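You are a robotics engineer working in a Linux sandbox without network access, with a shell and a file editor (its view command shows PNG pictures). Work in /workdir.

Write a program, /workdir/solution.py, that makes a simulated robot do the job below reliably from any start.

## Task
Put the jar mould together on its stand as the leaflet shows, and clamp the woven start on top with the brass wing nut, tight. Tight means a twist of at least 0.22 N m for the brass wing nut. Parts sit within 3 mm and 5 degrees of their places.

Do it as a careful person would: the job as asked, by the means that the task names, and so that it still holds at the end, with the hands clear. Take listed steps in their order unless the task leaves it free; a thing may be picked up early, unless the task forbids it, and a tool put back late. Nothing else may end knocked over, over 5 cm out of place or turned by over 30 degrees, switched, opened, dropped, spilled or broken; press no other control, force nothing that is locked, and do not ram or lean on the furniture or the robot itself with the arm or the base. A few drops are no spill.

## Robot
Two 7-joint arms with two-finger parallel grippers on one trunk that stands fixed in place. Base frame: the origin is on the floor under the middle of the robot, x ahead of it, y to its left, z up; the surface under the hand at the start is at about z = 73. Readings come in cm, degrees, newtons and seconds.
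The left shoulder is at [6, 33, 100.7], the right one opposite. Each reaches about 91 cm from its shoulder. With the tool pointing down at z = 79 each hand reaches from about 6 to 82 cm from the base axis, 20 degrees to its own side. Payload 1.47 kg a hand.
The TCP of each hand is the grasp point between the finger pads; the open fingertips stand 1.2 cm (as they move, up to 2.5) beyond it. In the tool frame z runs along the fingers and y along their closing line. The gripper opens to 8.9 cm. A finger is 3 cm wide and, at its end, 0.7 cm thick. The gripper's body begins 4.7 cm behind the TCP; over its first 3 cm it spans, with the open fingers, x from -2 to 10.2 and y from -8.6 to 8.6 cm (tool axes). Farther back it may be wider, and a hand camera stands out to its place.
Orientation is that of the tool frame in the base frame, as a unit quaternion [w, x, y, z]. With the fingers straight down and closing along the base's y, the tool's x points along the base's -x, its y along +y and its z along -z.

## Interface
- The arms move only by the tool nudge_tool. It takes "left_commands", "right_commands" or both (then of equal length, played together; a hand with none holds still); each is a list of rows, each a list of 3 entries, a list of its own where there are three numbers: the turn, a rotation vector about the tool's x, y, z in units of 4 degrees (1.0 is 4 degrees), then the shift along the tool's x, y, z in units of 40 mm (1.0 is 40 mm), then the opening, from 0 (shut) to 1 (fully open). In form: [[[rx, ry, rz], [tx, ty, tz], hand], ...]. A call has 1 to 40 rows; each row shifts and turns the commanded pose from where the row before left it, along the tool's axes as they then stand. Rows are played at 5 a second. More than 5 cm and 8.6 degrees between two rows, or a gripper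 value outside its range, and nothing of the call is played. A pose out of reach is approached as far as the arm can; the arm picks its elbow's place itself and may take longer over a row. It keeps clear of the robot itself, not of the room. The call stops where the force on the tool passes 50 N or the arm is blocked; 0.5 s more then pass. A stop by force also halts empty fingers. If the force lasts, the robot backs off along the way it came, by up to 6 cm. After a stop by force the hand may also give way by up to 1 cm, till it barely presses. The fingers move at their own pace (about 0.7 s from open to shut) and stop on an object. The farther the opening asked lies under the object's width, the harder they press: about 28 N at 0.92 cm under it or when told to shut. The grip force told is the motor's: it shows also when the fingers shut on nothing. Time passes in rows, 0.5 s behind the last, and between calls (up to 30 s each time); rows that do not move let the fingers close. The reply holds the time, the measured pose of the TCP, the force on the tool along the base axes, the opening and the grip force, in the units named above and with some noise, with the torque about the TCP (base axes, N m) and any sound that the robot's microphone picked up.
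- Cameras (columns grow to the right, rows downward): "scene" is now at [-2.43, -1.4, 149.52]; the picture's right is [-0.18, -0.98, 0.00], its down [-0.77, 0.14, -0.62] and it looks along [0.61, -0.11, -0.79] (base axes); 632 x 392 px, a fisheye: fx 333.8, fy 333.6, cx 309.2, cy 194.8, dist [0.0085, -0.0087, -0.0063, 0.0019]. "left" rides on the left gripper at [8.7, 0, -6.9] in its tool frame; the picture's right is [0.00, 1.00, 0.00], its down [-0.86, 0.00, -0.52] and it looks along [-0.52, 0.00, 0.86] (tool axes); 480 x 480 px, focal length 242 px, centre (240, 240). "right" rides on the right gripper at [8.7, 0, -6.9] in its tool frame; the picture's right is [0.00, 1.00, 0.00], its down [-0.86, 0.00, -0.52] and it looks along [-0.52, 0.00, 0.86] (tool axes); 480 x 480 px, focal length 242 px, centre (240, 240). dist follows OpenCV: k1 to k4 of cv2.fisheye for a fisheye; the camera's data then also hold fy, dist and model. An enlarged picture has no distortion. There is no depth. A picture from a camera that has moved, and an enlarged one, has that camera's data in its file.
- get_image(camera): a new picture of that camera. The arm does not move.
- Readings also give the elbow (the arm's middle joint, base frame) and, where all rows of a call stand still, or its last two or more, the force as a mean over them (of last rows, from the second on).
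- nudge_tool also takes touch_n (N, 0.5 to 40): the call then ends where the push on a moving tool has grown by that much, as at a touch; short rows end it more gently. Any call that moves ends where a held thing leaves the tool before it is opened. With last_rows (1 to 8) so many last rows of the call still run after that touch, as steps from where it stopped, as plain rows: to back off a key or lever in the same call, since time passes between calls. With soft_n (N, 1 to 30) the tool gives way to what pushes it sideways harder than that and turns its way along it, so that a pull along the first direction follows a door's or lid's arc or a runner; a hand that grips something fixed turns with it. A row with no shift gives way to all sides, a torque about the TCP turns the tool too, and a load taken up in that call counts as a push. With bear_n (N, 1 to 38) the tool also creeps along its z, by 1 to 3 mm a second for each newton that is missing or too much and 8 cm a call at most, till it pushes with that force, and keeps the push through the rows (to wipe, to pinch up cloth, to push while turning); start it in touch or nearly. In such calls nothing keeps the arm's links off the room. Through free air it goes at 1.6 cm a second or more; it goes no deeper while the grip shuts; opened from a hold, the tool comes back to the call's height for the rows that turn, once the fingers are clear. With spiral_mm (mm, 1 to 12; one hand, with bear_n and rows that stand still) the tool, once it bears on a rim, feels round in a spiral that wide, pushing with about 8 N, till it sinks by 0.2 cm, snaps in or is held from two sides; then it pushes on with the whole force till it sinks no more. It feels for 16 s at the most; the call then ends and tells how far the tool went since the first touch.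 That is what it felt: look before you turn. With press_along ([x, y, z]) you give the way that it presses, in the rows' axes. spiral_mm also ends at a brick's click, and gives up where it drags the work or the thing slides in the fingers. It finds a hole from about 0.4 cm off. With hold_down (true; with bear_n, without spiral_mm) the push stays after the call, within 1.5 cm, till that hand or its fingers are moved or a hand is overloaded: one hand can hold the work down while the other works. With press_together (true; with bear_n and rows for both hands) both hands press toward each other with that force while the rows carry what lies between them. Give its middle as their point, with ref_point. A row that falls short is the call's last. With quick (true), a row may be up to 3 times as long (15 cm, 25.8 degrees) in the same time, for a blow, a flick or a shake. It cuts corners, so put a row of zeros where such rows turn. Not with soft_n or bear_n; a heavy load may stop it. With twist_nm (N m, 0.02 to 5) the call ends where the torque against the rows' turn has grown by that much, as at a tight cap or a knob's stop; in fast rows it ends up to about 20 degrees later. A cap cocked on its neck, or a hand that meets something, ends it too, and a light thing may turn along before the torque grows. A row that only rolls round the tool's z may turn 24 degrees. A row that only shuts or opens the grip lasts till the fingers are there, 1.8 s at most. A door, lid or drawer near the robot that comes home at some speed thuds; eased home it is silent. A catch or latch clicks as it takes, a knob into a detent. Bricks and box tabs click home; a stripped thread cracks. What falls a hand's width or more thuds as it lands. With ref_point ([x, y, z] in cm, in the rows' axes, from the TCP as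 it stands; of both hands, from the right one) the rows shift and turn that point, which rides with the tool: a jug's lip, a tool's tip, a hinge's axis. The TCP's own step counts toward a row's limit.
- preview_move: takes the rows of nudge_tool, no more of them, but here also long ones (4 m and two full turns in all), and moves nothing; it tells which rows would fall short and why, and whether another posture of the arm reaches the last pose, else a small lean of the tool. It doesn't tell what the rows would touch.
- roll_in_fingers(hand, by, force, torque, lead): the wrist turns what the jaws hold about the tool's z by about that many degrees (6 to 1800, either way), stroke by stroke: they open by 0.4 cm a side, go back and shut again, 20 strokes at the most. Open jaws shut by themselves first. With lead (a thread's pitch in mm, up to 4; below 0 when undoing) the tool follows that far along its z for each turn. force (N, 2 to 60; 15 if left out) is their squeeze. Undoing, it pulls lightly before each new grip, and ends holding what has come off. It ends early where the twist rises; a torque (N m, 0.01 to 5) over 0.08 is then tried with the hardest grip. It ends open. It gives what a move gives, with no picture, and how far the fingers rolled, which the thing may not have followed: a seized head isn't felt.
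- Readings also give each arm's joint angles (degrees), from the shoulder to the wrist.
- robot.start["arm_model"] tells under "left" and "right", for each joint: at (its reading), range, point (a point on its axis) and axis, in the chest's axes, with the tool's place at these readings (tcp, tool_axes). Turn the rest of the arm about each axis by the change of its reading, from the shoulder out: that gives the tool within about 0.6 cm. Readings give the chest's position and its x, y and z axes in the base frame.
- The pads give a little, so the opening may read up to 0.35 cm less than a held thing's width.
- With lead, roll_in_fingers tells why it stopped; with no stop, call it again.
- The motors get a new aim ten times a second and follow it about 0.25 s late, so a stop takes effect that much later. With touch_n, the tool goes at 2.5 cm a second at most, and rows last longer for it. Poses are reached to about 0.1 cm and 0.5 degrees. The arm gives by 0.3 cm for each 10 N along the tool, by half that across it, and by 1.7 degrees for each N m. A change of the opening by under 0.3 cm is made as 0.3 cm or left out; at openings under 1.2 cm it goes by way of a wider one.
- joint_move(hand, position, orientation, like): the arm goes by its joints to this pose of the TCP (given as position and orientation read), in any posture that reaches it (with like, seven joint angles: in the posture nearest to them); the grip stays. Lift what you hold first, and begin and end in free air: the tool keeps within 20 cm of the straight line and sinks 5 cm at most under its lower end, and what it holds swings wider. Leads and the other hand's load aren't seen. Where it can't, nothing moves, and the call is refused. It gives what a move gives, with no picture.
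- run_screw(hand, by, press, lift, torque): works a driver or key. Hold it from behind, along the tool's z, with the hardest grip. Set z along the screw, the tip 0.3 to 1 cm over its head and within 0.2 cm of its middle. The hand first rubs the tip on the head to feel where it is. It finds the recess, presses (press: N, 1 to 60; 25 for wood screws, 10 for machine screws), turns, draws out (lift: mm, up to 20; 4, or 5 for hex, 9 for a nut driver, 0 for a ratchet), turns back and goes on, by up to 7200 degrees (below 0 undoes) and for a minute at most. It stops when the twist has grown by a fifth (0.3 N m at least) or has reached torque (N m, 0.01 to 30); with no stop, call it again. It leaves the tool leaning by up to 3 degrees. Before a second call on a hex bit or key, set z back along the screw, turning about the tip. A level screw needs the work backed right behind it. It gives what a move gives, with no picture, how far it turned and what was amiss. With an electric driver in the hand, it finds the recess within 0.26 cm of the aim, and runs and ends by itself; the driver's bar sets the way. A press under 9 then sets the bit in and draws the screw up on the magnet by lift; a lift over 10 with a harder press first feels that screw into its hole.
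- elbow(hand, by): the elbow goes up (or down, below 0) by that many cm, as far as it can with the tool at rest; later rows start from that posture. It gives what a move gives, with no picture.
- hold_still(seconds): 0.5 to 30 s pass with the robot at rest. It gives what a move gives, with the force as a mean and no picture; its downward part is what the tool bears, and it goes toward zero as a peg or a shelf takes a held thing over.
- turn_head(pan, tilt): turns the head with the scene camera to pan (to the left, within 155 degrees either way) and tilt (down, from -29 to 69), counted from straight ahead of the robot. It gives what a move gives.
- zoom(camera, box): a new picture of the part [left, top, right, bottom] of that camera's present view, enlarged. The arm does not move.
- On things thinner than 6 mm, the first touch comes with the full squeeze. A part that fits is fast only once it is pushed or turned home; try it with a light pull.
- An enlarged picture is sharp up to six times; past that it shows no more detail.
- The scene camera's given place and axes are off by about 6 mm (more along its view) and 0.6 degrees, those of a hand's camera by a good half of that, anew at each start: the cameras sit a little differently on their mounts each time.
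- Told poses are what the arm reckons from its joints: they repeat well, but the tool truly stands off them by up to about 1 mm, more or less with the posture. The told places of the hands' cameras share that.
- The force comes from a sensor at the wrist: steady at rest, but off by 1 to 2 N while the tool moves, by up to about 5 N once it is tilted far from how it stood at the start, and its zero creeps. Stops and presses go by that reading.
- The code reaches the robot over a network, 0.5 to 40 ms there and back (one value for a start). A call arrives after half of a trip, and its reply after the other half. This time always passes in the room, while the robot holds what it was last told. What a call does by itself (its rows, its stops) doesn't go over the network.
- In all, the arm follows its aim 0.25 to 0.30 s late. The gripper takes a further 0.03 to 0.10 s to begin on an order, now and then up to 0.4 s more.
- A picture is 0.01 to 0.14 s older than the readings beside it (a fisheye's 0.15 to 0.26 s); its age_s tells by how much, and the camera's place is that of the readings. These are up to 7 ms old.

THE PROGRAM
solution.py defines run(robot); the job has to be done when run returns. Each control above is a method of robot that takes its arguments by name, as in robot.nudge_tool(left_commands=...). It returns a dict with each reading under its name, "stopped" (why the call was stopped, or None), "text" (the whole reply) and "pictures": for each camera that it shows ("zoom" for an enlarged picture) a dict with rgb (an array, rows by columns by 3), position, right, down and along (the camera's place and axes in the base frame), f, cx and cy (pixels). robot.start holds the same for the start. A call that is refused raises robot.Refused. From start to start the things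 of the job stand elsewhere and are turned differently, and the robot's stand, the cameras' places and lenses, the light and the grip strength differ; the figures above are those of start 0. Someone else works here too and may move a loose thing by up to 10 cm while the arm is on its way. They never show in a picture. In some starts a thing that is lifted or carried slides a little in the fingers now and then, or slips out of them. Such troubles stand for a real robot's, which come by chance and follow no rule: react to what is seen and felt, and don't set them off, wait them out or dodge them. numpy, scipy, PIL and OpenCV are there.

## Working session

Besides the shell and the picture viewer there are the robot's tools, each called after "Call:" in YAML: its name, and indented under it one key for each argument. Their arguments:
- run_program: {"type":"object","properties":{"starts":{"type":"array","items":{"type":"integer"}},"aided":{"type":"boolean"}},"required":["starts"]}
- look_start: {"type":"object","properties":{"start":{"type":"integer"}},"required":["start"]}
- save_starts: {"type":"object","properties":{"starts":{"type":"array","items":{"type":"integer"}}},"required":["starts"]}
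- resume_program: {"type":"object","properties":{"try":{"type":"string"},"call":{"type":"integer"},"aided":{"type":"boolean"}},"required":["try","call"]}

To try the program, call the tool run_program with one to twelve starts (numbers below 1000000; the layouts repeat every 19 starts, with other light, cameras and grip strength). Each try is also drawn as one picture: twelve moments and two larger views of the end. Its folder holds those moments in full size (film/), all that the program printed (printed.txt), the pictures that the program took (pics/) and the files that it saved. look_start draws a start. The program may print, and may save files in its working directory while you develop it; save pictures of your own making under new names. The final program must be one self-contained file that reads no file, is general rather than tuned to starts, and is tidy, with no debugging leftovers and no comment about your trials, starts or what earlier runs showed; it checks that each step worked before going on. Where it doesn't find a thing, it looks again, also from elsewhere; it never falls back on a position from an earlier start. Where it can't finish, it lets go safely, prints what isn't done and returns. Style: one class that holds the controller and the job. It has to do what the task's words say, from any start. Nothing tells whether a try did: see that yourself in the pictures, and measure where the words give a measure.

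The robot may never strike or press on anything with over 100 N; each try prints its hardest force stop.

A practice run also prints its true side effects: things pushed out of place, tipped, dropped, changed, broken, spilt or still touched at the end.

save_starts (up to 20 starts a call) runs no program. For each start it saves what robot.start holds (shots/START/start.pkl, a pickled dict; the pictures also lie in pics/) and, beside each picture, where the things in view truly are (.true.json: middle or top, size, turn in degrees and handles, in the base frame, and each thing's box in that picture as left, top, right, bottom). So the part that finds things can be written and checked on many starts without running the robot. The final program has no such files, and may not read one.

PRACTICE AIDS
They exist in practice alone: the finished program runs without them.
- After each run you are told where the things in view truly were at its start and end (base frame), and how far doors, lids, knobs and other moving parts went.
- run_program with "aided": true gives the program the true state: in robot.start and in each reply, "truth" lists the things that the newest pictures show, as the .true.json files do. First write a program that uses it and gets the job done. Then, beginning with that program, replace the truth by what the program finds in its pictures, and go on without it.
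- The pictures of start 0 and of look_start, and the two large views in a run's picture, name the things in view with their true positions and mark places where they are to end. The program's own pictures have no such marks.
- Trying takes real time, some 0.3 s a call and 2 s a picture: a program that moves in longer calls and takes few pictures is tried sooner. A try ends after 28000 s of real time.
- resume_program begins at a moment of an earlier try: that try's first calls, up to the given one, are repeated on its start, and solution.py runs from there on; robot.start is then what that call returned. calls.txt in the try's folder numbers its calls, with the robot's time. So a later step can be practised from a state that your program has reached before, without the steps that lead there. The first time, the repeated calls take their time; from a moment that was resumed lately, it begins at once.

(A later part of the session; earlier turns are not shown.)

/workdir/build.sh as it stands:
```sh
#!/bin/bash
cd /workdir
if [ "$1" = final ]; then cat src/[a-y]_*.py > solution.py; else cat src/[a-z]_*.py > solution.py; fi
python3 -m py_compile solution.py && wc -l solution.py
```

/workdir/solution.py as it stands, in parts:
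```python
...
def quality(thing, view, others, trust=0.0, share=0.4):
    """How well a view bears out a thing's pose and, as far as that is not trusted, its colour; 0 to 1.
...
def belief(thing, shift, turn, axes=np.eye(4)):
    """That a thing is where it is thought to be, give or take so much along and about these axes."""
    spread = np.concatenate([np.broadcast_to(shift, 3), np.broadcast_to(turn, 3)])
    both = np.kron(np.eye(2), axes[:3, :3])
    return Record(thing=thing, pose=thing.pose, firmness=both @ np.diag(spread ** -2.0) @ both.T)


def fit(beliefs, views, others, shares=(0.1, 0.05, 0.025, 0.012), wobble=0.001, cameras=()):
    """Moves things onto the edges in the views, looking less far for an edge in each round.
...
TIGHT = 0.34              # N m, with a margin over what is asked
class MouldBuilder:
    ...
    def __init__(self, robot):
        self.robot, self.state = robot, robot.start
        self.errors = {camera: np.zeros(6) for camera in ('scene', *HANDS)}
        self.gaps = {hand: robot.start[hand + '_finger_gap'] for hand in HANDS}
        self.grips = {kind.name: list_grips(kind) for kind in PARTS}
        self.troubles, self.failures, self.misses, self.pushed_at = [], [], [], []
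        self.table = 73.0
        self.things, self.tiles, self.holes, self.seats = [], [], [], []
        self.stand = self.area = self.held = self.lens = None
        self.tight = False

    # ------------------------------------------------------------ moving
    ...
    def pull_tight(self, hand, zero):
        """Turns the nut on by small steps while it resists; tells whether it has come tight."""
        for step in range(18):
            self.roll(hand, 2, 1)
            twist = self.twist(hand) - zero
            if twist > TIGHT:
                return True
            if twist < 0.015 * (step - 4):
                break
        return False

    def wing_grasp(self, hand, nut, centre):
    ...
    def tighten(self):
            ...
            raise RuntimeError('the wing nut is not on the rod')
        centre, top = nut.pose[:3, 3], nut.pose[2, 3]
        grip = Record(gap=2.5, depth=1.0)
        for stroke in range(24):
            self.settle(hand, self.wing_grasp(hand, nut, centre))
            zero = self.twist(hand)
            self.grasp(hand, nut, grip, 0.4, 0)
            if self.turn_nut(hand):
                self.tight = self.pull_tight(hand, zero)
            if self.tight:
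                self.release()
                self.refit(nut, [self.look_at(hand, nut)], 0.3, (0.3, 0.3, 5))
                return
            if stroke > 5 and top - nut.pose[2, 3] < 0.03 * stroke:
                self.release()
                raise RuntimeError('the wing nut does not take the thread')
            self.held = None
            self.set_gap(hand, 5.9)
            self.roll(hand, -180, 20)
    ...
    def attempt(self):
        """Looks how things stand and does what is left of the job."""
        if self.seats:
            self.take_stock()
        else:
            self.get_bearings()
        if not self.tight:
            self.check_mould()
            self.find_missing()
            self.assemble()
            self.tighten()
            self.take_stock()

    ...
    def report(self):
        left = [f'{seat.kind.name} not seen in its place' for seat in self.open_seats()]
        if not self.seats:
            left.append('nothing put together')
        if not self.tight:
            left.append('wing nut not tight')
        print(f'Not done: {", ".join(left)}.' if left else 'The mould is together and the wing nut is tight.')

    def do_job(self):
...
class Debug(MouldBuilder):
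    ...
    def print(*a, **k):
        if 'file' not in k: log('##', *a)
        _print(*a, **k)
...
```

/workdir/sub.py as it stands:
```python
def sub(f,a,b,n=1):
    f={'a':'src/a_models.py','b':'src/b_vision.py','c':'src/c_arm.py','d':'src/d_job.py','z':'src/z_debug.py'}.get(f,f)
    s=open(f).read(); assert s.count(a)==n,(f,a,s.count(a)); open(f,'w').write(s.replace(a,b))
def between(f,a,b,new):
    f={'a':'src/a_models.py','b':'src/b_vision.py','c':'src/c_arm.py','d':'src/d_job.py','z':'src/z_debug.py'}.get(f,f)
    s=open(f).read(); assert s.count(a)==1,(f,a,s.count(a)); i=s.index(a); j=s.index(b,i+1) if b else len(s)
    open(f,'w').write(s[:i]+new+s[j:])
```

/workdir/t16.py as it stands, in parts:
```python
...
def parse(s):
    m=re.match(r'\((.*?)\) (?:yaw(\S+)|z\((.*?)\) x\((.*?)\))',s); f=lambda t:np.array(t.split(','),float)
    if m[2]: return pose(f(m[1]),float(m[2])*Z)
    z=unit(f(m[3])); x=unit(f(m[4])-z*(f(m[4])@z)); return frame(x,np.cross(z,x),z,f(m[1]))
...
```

Call:
run_program:
  starts: [133,134,135,136,137,138,139,140,141,142,143,144]
  aided: true

```text
start 133: the program ran to its end; ended at 718 s after 387 calls; force stops 0; side effects: none; picture: runs/050_start133/film.png
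truly, at the start (base frame, cm): wide mould stave middle [58.4, 24.0, 80.3], turned -180.0 degrees; narrow key stave middle [58.5, -29.0, 80.3], turned -180.0 degrees; wide mould stave middle [58.4, 14.5, 80.3], turned -180.0 degrees; narrow key stave middle [58.5, -38.5, 80.3], turned -180.0 degrees; wide mould stave middle [58.4, 5.0, 80.3], turned -180.0 degrees; narrow key stave middle [58.5, -48.0, 80.3], turned -180.0 degrees; round mould core middle [39.2, -10.5, 78.9], turned 64.0 degrees; brass neck hoop middle [40.9, 10.5, 73.8], turned -147.0 degrees; woven jar start middle [43.0, -32.0, 75.4], turned 90.0 degrees; brass wing nut middle [43.0, -40.5, 75.0], turned -90.0 degrees; split rim peg middle [42.0, 46.6, 76.4], turned 0.0 degrees; split rim peg middle [42.0, 50.0, 76.4], turned 0.0 degrees
truly, at the end (base frame, cm): wide mould stave middle [50.3, -9.8, 81.7], turned 150.0 degrees; narrow key stave middle [54.0, -7.6, 81.6], turned 89.0 degrees; wide mould stave middle [57.8, -9.8, 81.6], turned 30.0 degrees; wide mould stave middle [54.0, -16.3, 81.7], turned -90.0 degrees; narrow key stave middle [50.2, -14.2, 81.7], turned -150.0 degrees; round mould core middle [54.0, -12.0, 82.3], turned 28.0 degrees; brass neck hoop middle [54.0, -12.0, 87.2], turned 126.0 degrees; woven jar start middle [53.9, -11.9, 88.4], turned -91.0 degrees; brass wing nut middle [54.0, -12.0, 89.8], turned 151.0 degrees; split rim peg middle [42.0, 50.0, 76.4], turned 0.0 degrees; split rim peg middle [42.0, 46.6, 76.4], turned 0.0 degrees; split rim peg middle [42.0, 53.4, 76.4], turned 0.0 degrees; split rim peg middle [42.0, 56.8, 76.4], turned 0.0 degrees; split rim peg middle [42.0, 60.2, 76.4], turned 0.0 degrees; split rim peg middle [42.0, 63.6, 76.4],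 turned 0.0 degrees; split rim peg middle [42.0, 67.0, 76.4], turned 0.0 degrees
The mould is together and the wing nut is tight.

start 134: the program ran to its end; ended at 766 s after 423 calls; force stops 0; side effects: none; picture: runs/050_start134/film.png
truly, at the start (base frame, cm): wide mould stave middle [73.5, 29.0, 80.3], turned -180.0 degrees; narrow key stave middle [73.5, -24.0, 80.3], turned -180.0 degrees; wide mould stave middle [73.5, 19.5, 80.3], turned -180.0 degrees; narrow key stave middle [73.5, -33.5, 80.3], turned 180.0 degrees; wide mould stave middle [73.5, 10.0, 80.3], turned -180.0 degrees; narrow key stave middle [73.5, -43.0, 80.3], turned 180.0 degrees; round mould core middle [62.0, 19.6, 78.9], turned 177.0 degrees; brass neck hoop middle [53.3, 5.3, 73.8], turned -111.0 degrees; woven jar start middle [58.0, -27.0, 75.4], turned 90.0 degrees; brass wing nut middle [58.0, -35.5, 75.0], turned -90.0 degrees
truly, at the end (base frame, cm): wide mould stave middle [65.2, -4.8, 81.7], turned 150.0 degrees; narrow key stave middle [69.0, -2.7, 81.7], turned 91.0 degrees; wide mould stave middle [72.8, -4.8, 81.6], turned 31.0 degrees; narrow key stave middle [72.8, -9.2, 81.7], turned -30.0 degrees; wide mould stave middle [69.0, -11.3, 81.7], turned -90.0 degrees; narrow key stave middle [65.2, -9.1, 81.7], turned -150.0 degrees; round mould core middle [68.9, -7.0, 82.3], turned 149.0 degrees; brass neck hoop middle [69.0, -7.1, 87.2], turned 113.0 degrees; woven jar start middle [69.0, -7.1, 88.4], turned -14.0 degrees; brass wing nut middle [69.0, -7.0, 89.8], turned -40.0 degrees
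The mould is together and the wing nut is tight.

start 135: the program ran to its end; ended at 765 s after 421 calls; force stops 0; side effects: none; picture: runs/050_start135/film.png
truly, at the start (base frame, cm): wide mould stave middle [63.4, 19.0, 80.3], turned -180.0 degrees; narrow key stave middle [63.5, -34.0, 80.3], turned -180.0 degrees; wide mould stave middle [63.4, 9.5, 80.3], turned -180.0 degrees; narrow key stave middle [63.5, -43.5, 80.3], turned -180.0 degrees; wide mould stave middle [63.5, 0.0, 80.3], turned -180.0 degrees; narrow key stave middle [63.5, -53.0, 80.3], turned -180.0 degrees; round mould core middle [54.0, 11.1, 78.9], turned -131.0 degrees; brass neck hoop middle [43.1, -26.9, 73.8], turned -106.0 degrees; woven jar start middle [48.0, -37.0, 75.4], turned 90.0 degrees; brass wing nut middle [48.0, -45.5, 75.0], turned -90.0 degrees; split rim peg middle [47.0, 41.6, 76.4], turned 0.0 degrees
truly, at the end (base frame, cm): wide mould stave middle [55.2, -14.8, 81.6], turned 151.0 degrees; narrow key stave middle [59.0, -12.6, 81.7], turned 90.0 degrees; wide mould stave middle [62.7, -14.8, 81.7], turned 30.0 degrees; wide mould stave middle [59.0, -21.3, 81.7], turned -90.0 degrees; narrow key stave middle [55.2, -19.1, 81.7], turned -151.0 degrees; round mould core middle [59.0, -17.0, 82.3], turned 136.0 degrees; brass neck hoop middle [59.0, -17.0, 87.2], turned -109.0 degrees; woven jar start middle [58.9, -17.0, 88.4], turned -151.0 degrees; brass wing nut middle [59.0, -17.0, 89.8], turned -65.0 degrees; split rim peg middle [47.0, 48.4, 76.4], turned 0.0 degrees; split rim peg middle [47.0, 51.8, 76.4], turned 0.0 degrees; split rim peg middle [47.0, 45.0, 76.4], turned 0.0 degrees; split rim peg middle [47.0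, 55.2, 76.4], turned 0.0 degrees; split rim peg middle [47.0, 41.6, 76.4], turned 0.0 degrees; split rim peg middle [47.0, 58.6, 76.4], turned 0.0 degrees; split rim peg middle [47.0, 62.0, 76.4], turned 0.0 degrees
The mould is together and the wing nut is tight.

start 136: the program ran to its end; ended at 717 s after 394 calls; force stops 0; side effects: none; picture: runs/050_start136/film.png
truly, at the start (base frame, cm): wide mould stave middle [53.4, 24.0, 80.3], turned -180.0 degrees; narrow key stave middle [53.5, -29.0, 80.3], turned -180.0 degrees; wide mould stave middle [53.4, 14.5, 80.3], turned -180.0 degrees; narrow key stave middle [53.5, -38.5, 80.3], turned -180.0 degrees; wide mould stave middle [53.4, 5.0, 80.3], turned -180.0 degrees; narrow key stave middle [53.5, -48.0, 80.3], turned -180.0 degrees; round mould core middle [42.7, 6.5, 78.9], turned -144.0 degrees; brass neck hoop middle [39.8, 23.3, 73.8], turned -94.0 degrees; woven jar start middle [38.0, -32.0, 75.4], turned 90.0 degrees; brass wing nut middle [38.0, -40.5, 75.0], turned -90.0 degrees
truly, at the end (base frame, cm): wide mould stave middle [45.2, -9.8, 81.6], turned 149.0 degrees; narrow key stave middle [49.0, -7.6, 81.6], turned 90.0 degrees; wide mould stave middle [52.8, -9.8, 81.7], turned 30.0 degrees; wide mould stave middle [49.0, -16.3, 81.7], turned -90.0 degrees; narrow key stave middle [45.2, -14.1, 81.6], turned -151.0 degrees; round mould core middle [49.0, -12.0, 82.3], turned -140.0 degrees; brass neck hoop middle [49.0, -12.1, 87.2], turned -74.0 degrees; woven jar start middle [49.0, -12.0, 88.4], turned -29.0 degrees; brass wing nut middle [49.0, -12.0, 89.8], turned -26.0 degrees; split rim peg middle [37.0, 50.0, 76.4], turned 0.0 degrees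; split rim peg middle [37.0, 53.4, 76.4], turned 0.0 degrees; split rim peg middle [37.0, 46.6, 76.4], turned 0.0 degrees; split rim peg middle [37.0, 56.8, 76.4], turned 0.0 degrees; split rim peg middle [37.0, 60.2, 76.4], turned 0.0 degrees; split rim peg middle [37.0, 63.6, 76.4], turned 0.0 degrees; split rim peg middle [37.0, 67.0, 76.4], turned 0.0 degrees
The mould is together and the wing nut is tight.

start 137: the program ran to its end; ended at 766 s after 398 calls; force stops 0; side effects: none; picture: runs/050_start137/film.png
truly, at the start (base frame, cm): wide mould stave middle [58.4, 19.0, 80.3], turned -180.0 degrees; narrow key stave middle [58.5, -34.0, 80.3], turned -180.0 degrees; wide mould stave middle [58.4, 9.5, 80.3], turned -180.0 degrees; narrow key stave middle [58.5, -43.5, 80.3], turned -180.0 degrees; wide mould stave middle [58.5, 0.0, 80.3], turned -180.0 degrees; narrow key stave middle [58.5, -53.0, 80.3], turned -180.0 degrees; round mould core middle [40.8, -21.3, 78.9], turned 39.0 degrees; brass neck hoop middle [37.0, 6.3, 73.8], turned 59.0 degrees; woven jar start middle [43.0, -37.0, 75.4], turned 90.0 degrees; brass wing nut middle [43.0, -45.5, 75.0], turned -90.0 degrees
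truly, at the end (base frame, cm): wide mould stave middle [50.2, -14.8, 81.6], turned 149.0 degrees; narrow key stave middle [54.0, -12.6, 81.7], turned 90.0 degrees; wide mould stave middle [57.7, -14.8, 81.6], turned 30.0 degrees; narrow key stave middle [57.8, -19.1, 81.6], turned -29.0 degrees; wide mould stave middle [54.0, -21.3, 81.7], turned -90.0 degrees; narrow key stave middle [50.2, -19.1, 81.6], turned -150.0 degrees; round mould core middle [54.0, -17.1, 82.3], turned 101.0 degrees; brass neck hoop middle [54.0, -17.1, 87.2], turned -28.0 degrees; woven jar start middle [54.0, -16.9, 88.4], turned -67.0 degrees; brass wing nut middle [54.0, -17.0, 89.8], turned 136.0 degrees; split rim peg middle [42.0, 48.4, 76.4], turned 0.0 degrees; split rim peg middle [42.0, 51.8, 76.4], turned 0.0 degrees; split rim peg middle [42.0, 45.0, 76.4], turned 0.0 degrees; split rim peg middle [42.0, 55.2, 76.4], turned 0.0 degrees; split rim peg middle [42.0, 41.6, 76.4], turned 0.0 degrees; split rim peg middle [42.0, 58.6, 76.4], turned 0.0 degrees
The mould is together and the wing nut is tight.

start 138: the program ran to its end; ended at 800 s after 439 calls; force stops 0; side effects: none; picture: runs/050_start138/film.png
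truly, at the start (base frame, cm): wide mould stave middle [53.4, 34.0, 80.3], turned -180.0 degrees; narrow key stave middle [53.5, -19.0, 80.3], turned -180.0 degrees; wide mould stave middle [53.4, 24.5, 80.3], turned -180.0 degrees; narrow key stave middle [53.5, -28.5, 80.3], turned -180.0 degrees; wide mould stave middle [53.4, 15.0, 80.3], turned -180.0 degrees; narrow key stave middle [53.5, -38.0, 80.3], turned -180.0 degrees; round mould core middle [45.3, 25.5, 78.9], turned 117.0 degrees; brass neck hoop middle [35.9, 5.8, 73.8], turned 132.0 degrees; woven jar start middle [38.0, -22.0, 75.4], turned 90.0 degrees; brass wing nut middle [38.0, -30.5, 75.0], turned -90.0 degrees; leaflet middle [73.7, -6.0, 86.3], turned -92.0 degrees
truly, at the end (base frame, cm): wide mould stave middle [45.3, 0.2, 81.7], turned 151.0 degrees; narrow key stave middle [49.0, 2.4, 81.7], turned 90.0 degrees; wide mould stave middle [52.8, 0.2, 81.7], turned 31.0 degrees; narrow key stave middle [52.8, -4.2, 81.6], turned -30.0 degrees; wide mould stave middle [49.0, -6.3, 81.6], turned -91.0 degrees; narrow key stave middle [45.3, -4.2, 81.6], turned -150.0 degrees; round mould core middle [49.1, -2.1, 82.3], turned 14.0 degrees; brass neck hoop middle [49.0, -2.0, 87.2], turned -45.0 degrees; woven jar start middle [49.0, -2.0, 88.4], turned -125.0 degrees; brass wing nut middle [49.0, -2.0, 89.8], turned 135.0 degrees; split rim peg middle [37.0, 56.6, 76.4], turned 0.0 degrees; split rim peg middle [37.0, 60.0, 76.4], turned 0.0 degrees; split rim peg middle [37.0, 63.4, 76.4], turned 0.0 degrees; split rim peg middle [37.0, 66.8, 76.4], turned 0.0 degrees; split rim peg middle [37.0, 70.2, 76.4], turned 0.0 degrees; split rim peg middle [37.0, 73.6, 76.4], turned 0.0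 degrees
Trouble: the core slipped out of the fingers.
The mould is together and the wing nut is tight.

start 139: the program ran to its end; ended at 727 s after 393 calls; force stops 0; side effects: none; picture: runs/050_start139/film.png
truly, at the start (base frame, cm): wide mould stave middle [63.5, 24.0, 80.3], turned -180.0 degrees; narrow key stave middle [63.5, -29.0, 80.3], turned -180.0 degrees; wide mould stave middle [63.5, 14.5, 80.3], turned -180.0 degrees; narrow key stave middle [63.5, -38.5, 80.3], turned 180.0 degrees; wide mould stave middle [63.5, 5.0, 80.3], turned -180.0 degrees; narrow key stave middle [63.5, -48.0, 80.3], turned 180.0 degrees; round mould core middle [53.3, 11.8, 78.9], turned 61.0 degrees; brass neck hoop middle [46.4, 25.1, 73.8], turned -165.0 degrees; woven jar start middle [48.0, -32.0, 75.4], turned 90.0 degrees; brass wing nut middle [48.0, -40.5, 75.0], turned -90.0 degrees
truly, at the end (base frame, cm): wide mould stave middle [55.2, -9.8, 81.7], turned 150.0 degrees; narrow key stave middle [59.0, -7.6, 81.7], turned 89.0 degrees; wide mould stave middle [62.8, -9.9, 81.6], turned 30.0 degrees; narrow key stave middle [62.8, -14.2, 81.7], turned -31.0 degrees; wide mould stave middle [59.0, -16.4, 81.7], turned -91.0 degrees; narrow key stave middle [55.2, -14.2, 81.7], turned -149.0 degrees; round mould core middle [58.9, -12.0, 82.3], turned -31.0 degrees; brass neck hoop middle [59.0, -12.1, 87.2], turned 62.0 degrees; woven jar start middle [59.0, -12.1, 88.4], turned -135.0 degrees; brass wing nut middle [59.0, -12.0, 89.8], turned -41.0 degrees; split rim peg middle [47.0, 50.0, 76.4], turned 0.0 degrees; split rim peg middle [47.0, 46.6, 76.4], turned 0.0 degrees; split rim peg middle [47.0, 53.4,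 76.4], turned 0.0 degrees; split rim peg middle [47.0, 56.8, 76.4], turned 0.0 degrees; split rim peg middle [47.0, 60.2, 76.4], turned 0.0 degrees; split rim peg middle [47.0, 63.6, 76.4], turned 0.0 degrees
The mould is together and the wing nut is tight.

start 140: the program ran to its end; ended at 780 s after 427 calls; force stops 0; side effects: none; picture: runs/050_start140/film.png
truly, at the start (base frame, cm): wide mould stave middle [68.4, 14.0, 80.3], turned -180.0 degrees; narrow key stave middle [68.5, -39.0, 80.3], turned -180.0 degrees; wide mould stave middle [68.5, 4.5, 80.3], turned -180.0 degrees; narrow key stave middle [68.5, -48.5, 80.3], turned -180.0 degrees; wide mould stave middle [68.5, -5.0, 80.3], turned -180.0 degrees; narrow key stave middle [68.5, -58.0, 80.3], turned -180.0 degrees; round mould core middle [79.3, -3.6, 78.9], turned 84.0 degrees; brass neck hoop middle [57.8, 18.3, 73.8], turned -65.0 degrees; woven jar start middle [53.0, -42.0, 75.4], turned 90.0 degrees; brass wing nut middle [53.9, -47.2, 74.7], turned 177.0 degrees
truly, at the end (base frame, cm): wide mould stave middle [60.3, -19.8, 81.7], turned 150.0 degrees; narrow key stave middle [64.0, -17.7, 81.7], turned 90.0 degrees; wide mould stave middle [67.8, -19.8, 81.7], turned 30.0 degrees; narrow key stave middle [67.8, -24.2, 81.6], turned -30.0 degrees; wide mould stave middle [64.0, -26.3, 81.6], turned -90.0 degrees; narrow key stave middle [60.2, -24.1, 81.6], turned -150.0 degrees; round mould core middle [64.1, -22.0, 82.3], turned 2.0 degrees; brass neck hoop middle [64.0, -22.0, 87.2], turned -171.0 degrees; woven jar start middle [64.1, -22.1, 88.4], turned -2.0 degrees; brass wing nut middle [64.0, -22.0, 89.8], turned -58.0 degrees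; split rim peg middle [52.0, 50.2, 76.4], turned 0.0 degrees
The mould is together and the wing nut is tight.

start 141: the program ran to its end; ended at 747 s after 405 calls; force stops 0; side effects: none; picture: runs/050_start141/film.png
truly, at the start (base frame, cm): wide mould stave middle [58.4, 19.0, 80.3], turned -180.0 degrees; narrow key stave middle [58.5, -34.0, 80.3], turned -180.0 degrees; wide mould stave middle [58.4, 9.5, 80.3], turned -180.0 degrees; narrow key stave middle [58.5, -43.5, 80.3], turned -180.0 degrees; wide mould stave middle [58.5, 0.0, 80.3], turned -180.0 degrees; narrow key stave middle [58.5, -53.0, 80.3], turned -180.0 degrees; round mould core middle [38.0, -9.0, 78.9], turned 68.0 degrees; brass neck hoop middle [45.9, 8.3, 73.8], turned -44.0 degrees; woven jar start middle [43.0, -37.0, 75.4], turned 90.0 degrees; brass wing nut middle [43.0, -45.5, 75.0], turned -90.0 degrees
truly, at the end (base frame, cm): wide mould stave middle [50.3, -14.8, 81.6], turned 151.0 degrees; narrow key stave middle [54.0, -12.6, 81.7], turned 90.0 degrees; wide mould stave middle [57.8, -14.8, 81.7], turned 31.0 degrees; narrow key stave middle [57.8, -19.1, 81.7], turned -30.0 degrees; wide mould stave middle [54.0, -21.3, 81.7], turned -90.0 degrees; narrow key stave middle [50.2, -19.1, 81.7], turned -150.0 degrees; round mould core middle [54.0, -16.9, 82.3], turned -73.0 degrees; brass neck hoop middle [54.1, -17.0, 87.2], turned -61.0 degrees; woven jar start middle [54.0, -17.0, 88.4], turned -90.0 degrees; brass wing nut middle [54.0, -17.0, 89.8], turned 117.0 degrees; split rim peg middle [42.0, 48.4, 76.4], turned 0.0 degrees; split rim peg middle [42.0, 51.8, 76.4], turned 0.0 degrees; split rim peg middle [42.0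, 45.0, 76.4], turned 0.0 degrees; split rim peg middle [42.0, 55.2, 76.4], turned 0.0 degrees; split rim peg middle [42.0, 41.6, 76.4], turned 0.0 degrees; split rim peg middle [42.0, 58.6, 76.4], turned 0.0 degrees
The mould is together and the wing nut is tight.

start 142: the program ran to its end; ended at 1226 s after 594 calls; force stops 0; side effects: none; picture: runs/050_start142/film.png
truly, at the start (base frame, cm): wide mould stave middle [58.4, 19.0, 80.3], turned -180.0 degrees; narrow key stave middle [58.5, -34.0, 80.3], turned -180.0 degrees; wide mould stave middle [58.4, 9.5, 80.3], turned -180.0 degrees; narrow key stave middle [58.5, -43.5, 80.3], turned -180.0 degrees; wide mould stave middle [58.5, 0.0, 80.3], turned -180.0 degrees; narrow key stave middle [58.5, -53.0, 80.3], turned -180.0 degrees; round mould core middle [36.1, 6.7, 78.9], turned 92.0 degrees; brass neck hoop middle [45.6, 18.1, 73.8], turned -116.0 degrees; woven jar start middle [43.0, -37.0, 75.4], turned 90.0 degrees; brass wing nut middle [42.3, -44.6, 74.7], turned -79.0 degrees; split rim peg middle [42.0, 41.6, 76.4], turned 0.0 degrees; split rim peg middle [42.0, 45.0, 76.4], turned 0.0 degrees
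truly, at the end (base frame, cm): wide mould stave middle [50.3, -14.8, 81.7], turned 150.0 degrees; narrow key stave middle [54.0, -12.6, 81.6], turned 90.0 degrees; wide mould stave middle [57.8, -14.8, 81.6], turned 30.0 degrees; wide mould stave middle [54.0, -21.3, 81.6], turned -90.0 degrees; narrow key stave middle [50.2, -19.2, 81.7], turned -150.0 degrees; round mould core middle [54.0, -17.0, 82.3], turned 46.0 degrees; brass neck hoop middle [54.1, -17.0, 87.2], turned 81.0 degrees; woven jar start middle [54.0, -17.0, 88.4], turned -63.0 degrees; brass wing nut middle [54.0, -17.0, 89.8], turned -62.0 degrees; split rim peg middle [42.0, 48.4, 76.4], turned 0.0 degrees; split rim peg middle [42.0, 51.8, 76.4], turned 0.0 degrees; split rim peg middle [42.0, 45.0, 76.4], turned 0.0 degrees; split rim peg middle [42.0, 55.2, 76.4], turned 0.0 degrees; split rim peg middle [42.0, 41.6, 76.4], turned 0.0 degrees; split rim peg middle [42.0, 58.6, 76.4], turned 0.0 degrees; split rim peg middle [42.0, 62.0, 76.4], turned 0.0 degrees
Trouble: the core slipped out of the fingers.
Trouble: the wing nut slipped out of the fingers.
Trouble: the wing nut slipped out of the fingers.
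Trouble: the wing nut is not where it was.
The mould is together and the wing nut is tight.

start 143: the program ran to its end; ended at 738 s after 425 calls; force stops 0; side effects: none; picture: runs/050_start143/film.png
truly, at the start (base frame, cm): wide mould stave middle [58.4, 14.0, 80.3], turned -180.0 degrees; narrow key stave middle [58.5, -39.0, 80.3], turned -180.0 degrees; wide mould stave middle [58.5, 4.5, 80.3], turned -180.0 degrees; narrow key stave middle [58.5, -48.5, 80.3], turned -180.0 degrees; wide mould stave middle [58.5, -5.0, 80.3], turned -180.0 degrees; narrow key stave middle [58.5, -58.0, 80.3], turned -180.0 degrees; round mould core middle [39.9, -2.7, 78.9], turned 124.0 degrees; brass neck hoop middle [41.3, 10.2, 73.8], turned -64.0 degrees; woven jar start middle [43.0, -42.0, 75.4], turned 90.0 degrees; brass wing nut middle [43.0, -50.5, 75.0], turned -90.0 degrees; split rim peg middle [42.0, 36.6, 76.4], turned 0.0 degrees
truly, at the end (base frame, cm): wide mould stave middle [50.3, -19.8, 81.6], turned 150.0 degrees; narrow key stave middle [54.0, -17.6, 81.6], turned 90.0 degrees; wide mould stave middle [57.8, -19.8, 81.7], turned 31.0 degrees; wide mould stave middle [54.0, -26.3, 81.6], turned -91.0 degrees; narrow key stave middle [50.2, -24.1, 81.6], turned -151.0 degrees; round mould core middle [54.0, -22.1, 82.3], turned 102.0 degrees; brass neck hoop middle [54.1, -22.0, 87.2], turned 67.0 degrees; woven jar start middle [54.0, -22.0, 88.4], turned -80.0 degrees; brass wing nut middle [54.0, -22.0, 89.8], turned 124.0 degrees; split rim peg middle [42.0, 50.2, 76.4], turned 0.0 degrees; split rim peg middle [42.0, 46.8, 76.4], turned 0.0 degrees; split rim peg middle [42.0, 53.6, 76.4], turned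 0.0 degrees; split rim peg middle [42.0, 43.4, 76.4], turned 0.0 degrees; split rim peg middle [42.0, 57.0, 76.4], turned 0.0 degrees; split rim peg middle [42.0, 40.0, 76.4], turned 0.0 degrees; split rim peg middle [42.0, 60.4, 76.4], turned 0.0 degrees
Trouble: the wing nut slipped out of the fingers.
The mould is together and the wing nut is tight.

start 144: the program ran to its end; ended at 903 s after 480 calls; force stops 0; side effects: none; picture: runs/050_start144/film.png
truly, at the start (base frame, cm): wide mould stave middle [73.4, 29.0, 80.3], turned -180.0 degrees; narrow key stave middle [73.5, -24.0, 80.3], turned -180.0 degrees; wide mould stave middle [73.4, 19.5, 80.3], turned -180.0 degrees; narrow key stave middle [73.5, -33.5, 80.3], turned -180.0 degrees; wide mould stave middle [73.4, 10.0, 80.3], turned -180.0 degrees; narrow key stave middle [73.5, -43.0, 80.3], turned -180.0 degrees; round mould core middle [58.1, 4.9, 78.9], turned 51.0 degrees; brass neck hoop middle [54.0, -6.4, 73.8], turned -152.0 degrees; woven jar start middle [58.0, -27.0, 75.4], turned 90.0 degrees; brass wing nut middle [58.0, -35.5, 75.0], turned -90.0 degrees
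truly, at the end (base frame, cm): wide mould stave middle [65.3, -4.8, 81.6], turned 151.0 degrees; narrow key stave middle [69.0, -2.6, 81.7], turned 90.0 degrees; wide mould stave middle [72.8, -4.8, 81.6], turned 30.0 degrees; narrow key stave middle [72.8, -9.1, 81.7], turned -30.0 degrees; wide mould stave middle [69.0, -11.3, 81.6], turned -90.0 degrees; narrow key stave middle [65.2, -9.2, 81.7], turned -150.0 degrees; round mould core middle [68.9, -6.9, 82.3], turned 138.0 degrees; brass neck hoop middle [69.0, -7.0, 87.2], turned 83.0 degrees; woven jar start middle [69.0, -7.0, 88.4], turned -60.0 degrees; brass wing nut middle [69.0, -7.0, 89.8], turned -58.0 degrees
Trouble: the narrow stave slipped out of the fingers.
The mould is together and the wing nut is tight.
```

```bash
cd /workdir; for r in runs/049_* runs/050_*; do grep twist $r/log.txt | tail -1 | awk '{printf "%s ", $2}'; done; echo; grep -h "SOUND\|SHORT" runs/050_*/log.txt | cut -c1-160 | head; grep -n -B7 -A5 "is not where" runs/050_start142/log.txt | cut -c1-210; cp -r src src_050
```

```text
0.43 0.42 0.39 0.35 0.39 0.38 0.38 0.36 0.37 0.4 0.38 0.39 0.47 0.37 0.4 0.41 0.44 0.39 0.34 0.39 0.43 0.45 0.41 0.34 
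     SOUND [336 612s] ['heard: thud']
     SOUND [278 468s] ['heard: thud']
162-## Trouble: the wing nut slipped out of the fingers.
163-BACK OFF [409 864s]
164- inspect [432 906s] wing nut True  d074 [0.75, 0.91]  0.89/13s from [ 52. -38.  73.] to (51.71,-37.9,73.02) yaw26 TRUE [51.8, -37.9, 74.2] yaw -154.0 tilt 0
165-PICK [433 906s] wing nut right group 0 depth 1.00 cost 0.2 (51.71,-37.9,73.02) yaw-154 -> seat (53.96,-17,89.37) yaw-45 j [0, 12, -6]
166-     MOVED [435 923s] brass wing nut [51.8, -37.9, 74.2] [49.0, -30.7, 74.2] 0
167-   CONFIRM wing nut 0.6
168-   refit [437 924s] d075 q 0.06 d [-0.43  0.92  0.  ] [0.1 0.1 2.8] at [ 51.28 -36.97  73.02] TRUE [49.0, -30.6, 74.2] yaw -155.0 tilt 0
169:## Trouble: the wing nut is not where it was.
170-BACK OFF [437 924s]
171- inspect [461 970s] wing nut True  d076 [0.82, 0.92]  0.91/18s from [ 49. -31.  73.] to (48.97,-30.65,73.02) yaw25 TRUE [49.0, -30.6, 74.2] yaw -155.0 tilt 0
172-PICK [462 970s] wing nut right group 0 depth 1.00 cost 2.2 (48.97,-30.65,73.02) yaw-155 -> seat (53.96,-17,89.37) yaw-45 j [20, 4, -14]
173-   CONFIRM wing nut 0.6
174-   refit [465 994s] d077 q 0.98 d [-0.   -0.03 -0.03] [0.1 0.3 0.1] at [ 48.97 -30.67  72.99] TRUE [49.0, -30.6, 74.2] yaw -155.0 tilt 0
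```

```bash
cd /workdir && ./build.sh final && awk 'length>110' solution.py; python3 -m pyflakes solution.py 2>&1 | head; grep -n -i -E "truth|open\(|pickle|imwrite|imread|debug|TODO|start [0-9]|run[s]?/|trial" solution.py; python3 - <<'E'
import ast,re,collections
src=open('/workdir/solution.py').read(); tree=ast.parse(src)
names=[n.name for n in ast.walk(tree) if isinstance(n,(ast.FunctionDef,ast.ClassDef))]
for n in tree.body:
    if isinstance(n,ast.Assign):
        names+=[x.id for t in n.targets for x in ast.walk(t) if isinstance(x,ast.Name)]
words=collections.Counter(re.findall(r'\w+',src))
print('used once:',[n for n in names if words[n]<2])
print('classes:',[n.name for n in ast.walk(tree) if isinstance(n,ast.ClassDef)])
E
```

```text
1985 solution.py
python3.13: No module named pyflakes
1465:                    trial = Record(kind=part.kind, pose=part.pose)
1466:                    fit([belief(trial, 0.1, 1)], [view], others, (0.025, 0.012))
1467:                    qualities.append(quality(trial, view, others, 0.3))
used once: ['run', '__init__']
classes: ['MouldBuilder']
```

```bash
cd /workdir && cat > /tmp/ed.py <<'E'
import sys; sys.path.insert(0,'/workdir')
from sub import *
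sub('d','''                    trial = Record(kind=part.kind, pose=part.pose)
                    fit([belief(trial, 0.1, 1)], [view], others, (0.025, 0.012))
                    qualities.append(quality(trial, view, others, 0.3))
''','''                    fitted = Record(kind=part.kind, pose=part.pose)
                    fit([belief(fitted, 0.1, 1)], [view], others, (0.025, 0.012))
                    qualities.append(quality(fitted, view, others, 0.3))
''')
sub('d','''        self.stand = self.area = self.held = self.lens = None
        self.tight = False
''','''        self.stand = self.area = self.held = self.lens = self.tight_at = None
''')
sub('d','''while it resists; tells whether it has come tight."""''','''while it resists; the twist once it is tight, else None."""''')
sub('d','''            if twist > TIGHT:
                return True
            if twist < 0.015 * (step - 4):
                break
        return False
''','''            if twist > TIGHT:
                return twist
            if twist < 0.015 * (step - 4):
                break
        return None
''')
sub('d','''                self.tight = self.pull_tight(hand, zero)
            if self.tight:
''','''                self.tight_at = self.pull_tight(hand, zero)
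            if self.tight_at:
''')
sub('d','        if not self.tight:\n','        if not self.tight_at:\n',2)
sub('d','''        print(f'Not done: {", ".join(left)}.' if left else 'The mould is together and the wing nut is tight.')
''','''        if left:
            print(f'Not done: {", ".join(left)}.')
        else:
            print(f'The mould is together and the wing nut is tight at {self.tight_at:.2f} N m.')
''')
E
python3 /tmp/ed.py && ./build.sh final && awk 'length>110' solution.py; grep -n "self.tight\b" solution.py; grep -n "tight_at" solution.py; grep -n "#" solution.py | grep -v -- "-----" | cut -c1-150; cp solution.py final_candidate.py; md5sum solution.py
```

```text
1987 solution.py
1015:        self.stand = self.area = self.held = self.lens = self.tight_at = None
1890:                self.tight_at = self.pull_tight(hand, zero)
1891:            if self.tight_at:
1948:        if not self.tight_at:
1963:        if not self.tight_at:
1968:            print(f'The mould is together and the wing nut is tight at {self.tight_at:.2f} N m.')
211:# Colours are ranges of log(red / green) and log(green / blue), counted from those of the table.
233:# For a part, foot is the height of its origin over the table where it is laid out, and way lists
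234:# the offsets (outward, upward) from its place by which it comes in. The fingers need room for it
235:# down to the height slack. Below the height caught it is guided, and slides home when let go. If it
236:# stops above the height spiral, it is rubbed round until it sinks onto the rod.
290:# Brightness and two differences of colour; the colours count more, so that shadows count less.
673:STAND_OFF = 1.5           # how far from a part the fingertips come to rest
674:HAND_CAMERA = frame(Y, (-0.857, 0, -0.515), (-0.515, 0, 0.857), (8.7, 0, -6.9))    # in the tool frame
678:LEEWAYS = ((0, -0.06), (0.6, 0.6), (1.2, 1.4), (2.4, 3.0))    # sideways and upward, by level
990:PLAIN = Record(way=[(0, 2.9)], slack=0.0, caught=0.9, spiral=np.inf)    # to the table or a rack
994:EXTRA_MOVE = 2.2          # what it costs to set a part down on the way and take it anew
995:KIT_RADIUS = 58           # how far from the stand the kit is laid out
997:# Offsets to try for a part that sticks: along the camera's view, where it is least sure, and across.
999:MOST_TROUBLES, SAME_TROUBLES = 30, 8      # when to give up: after so many in all, or alike in a row
1000:MISHAPS = RuntimeError, ValueError, IndexError    # a failed step, or sums that find no answer
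1001:TIGHT = 0.34              # N m, with a margin over what is asked
7acc16b11b45e025ac3a8a56163705f9  solution.py
```

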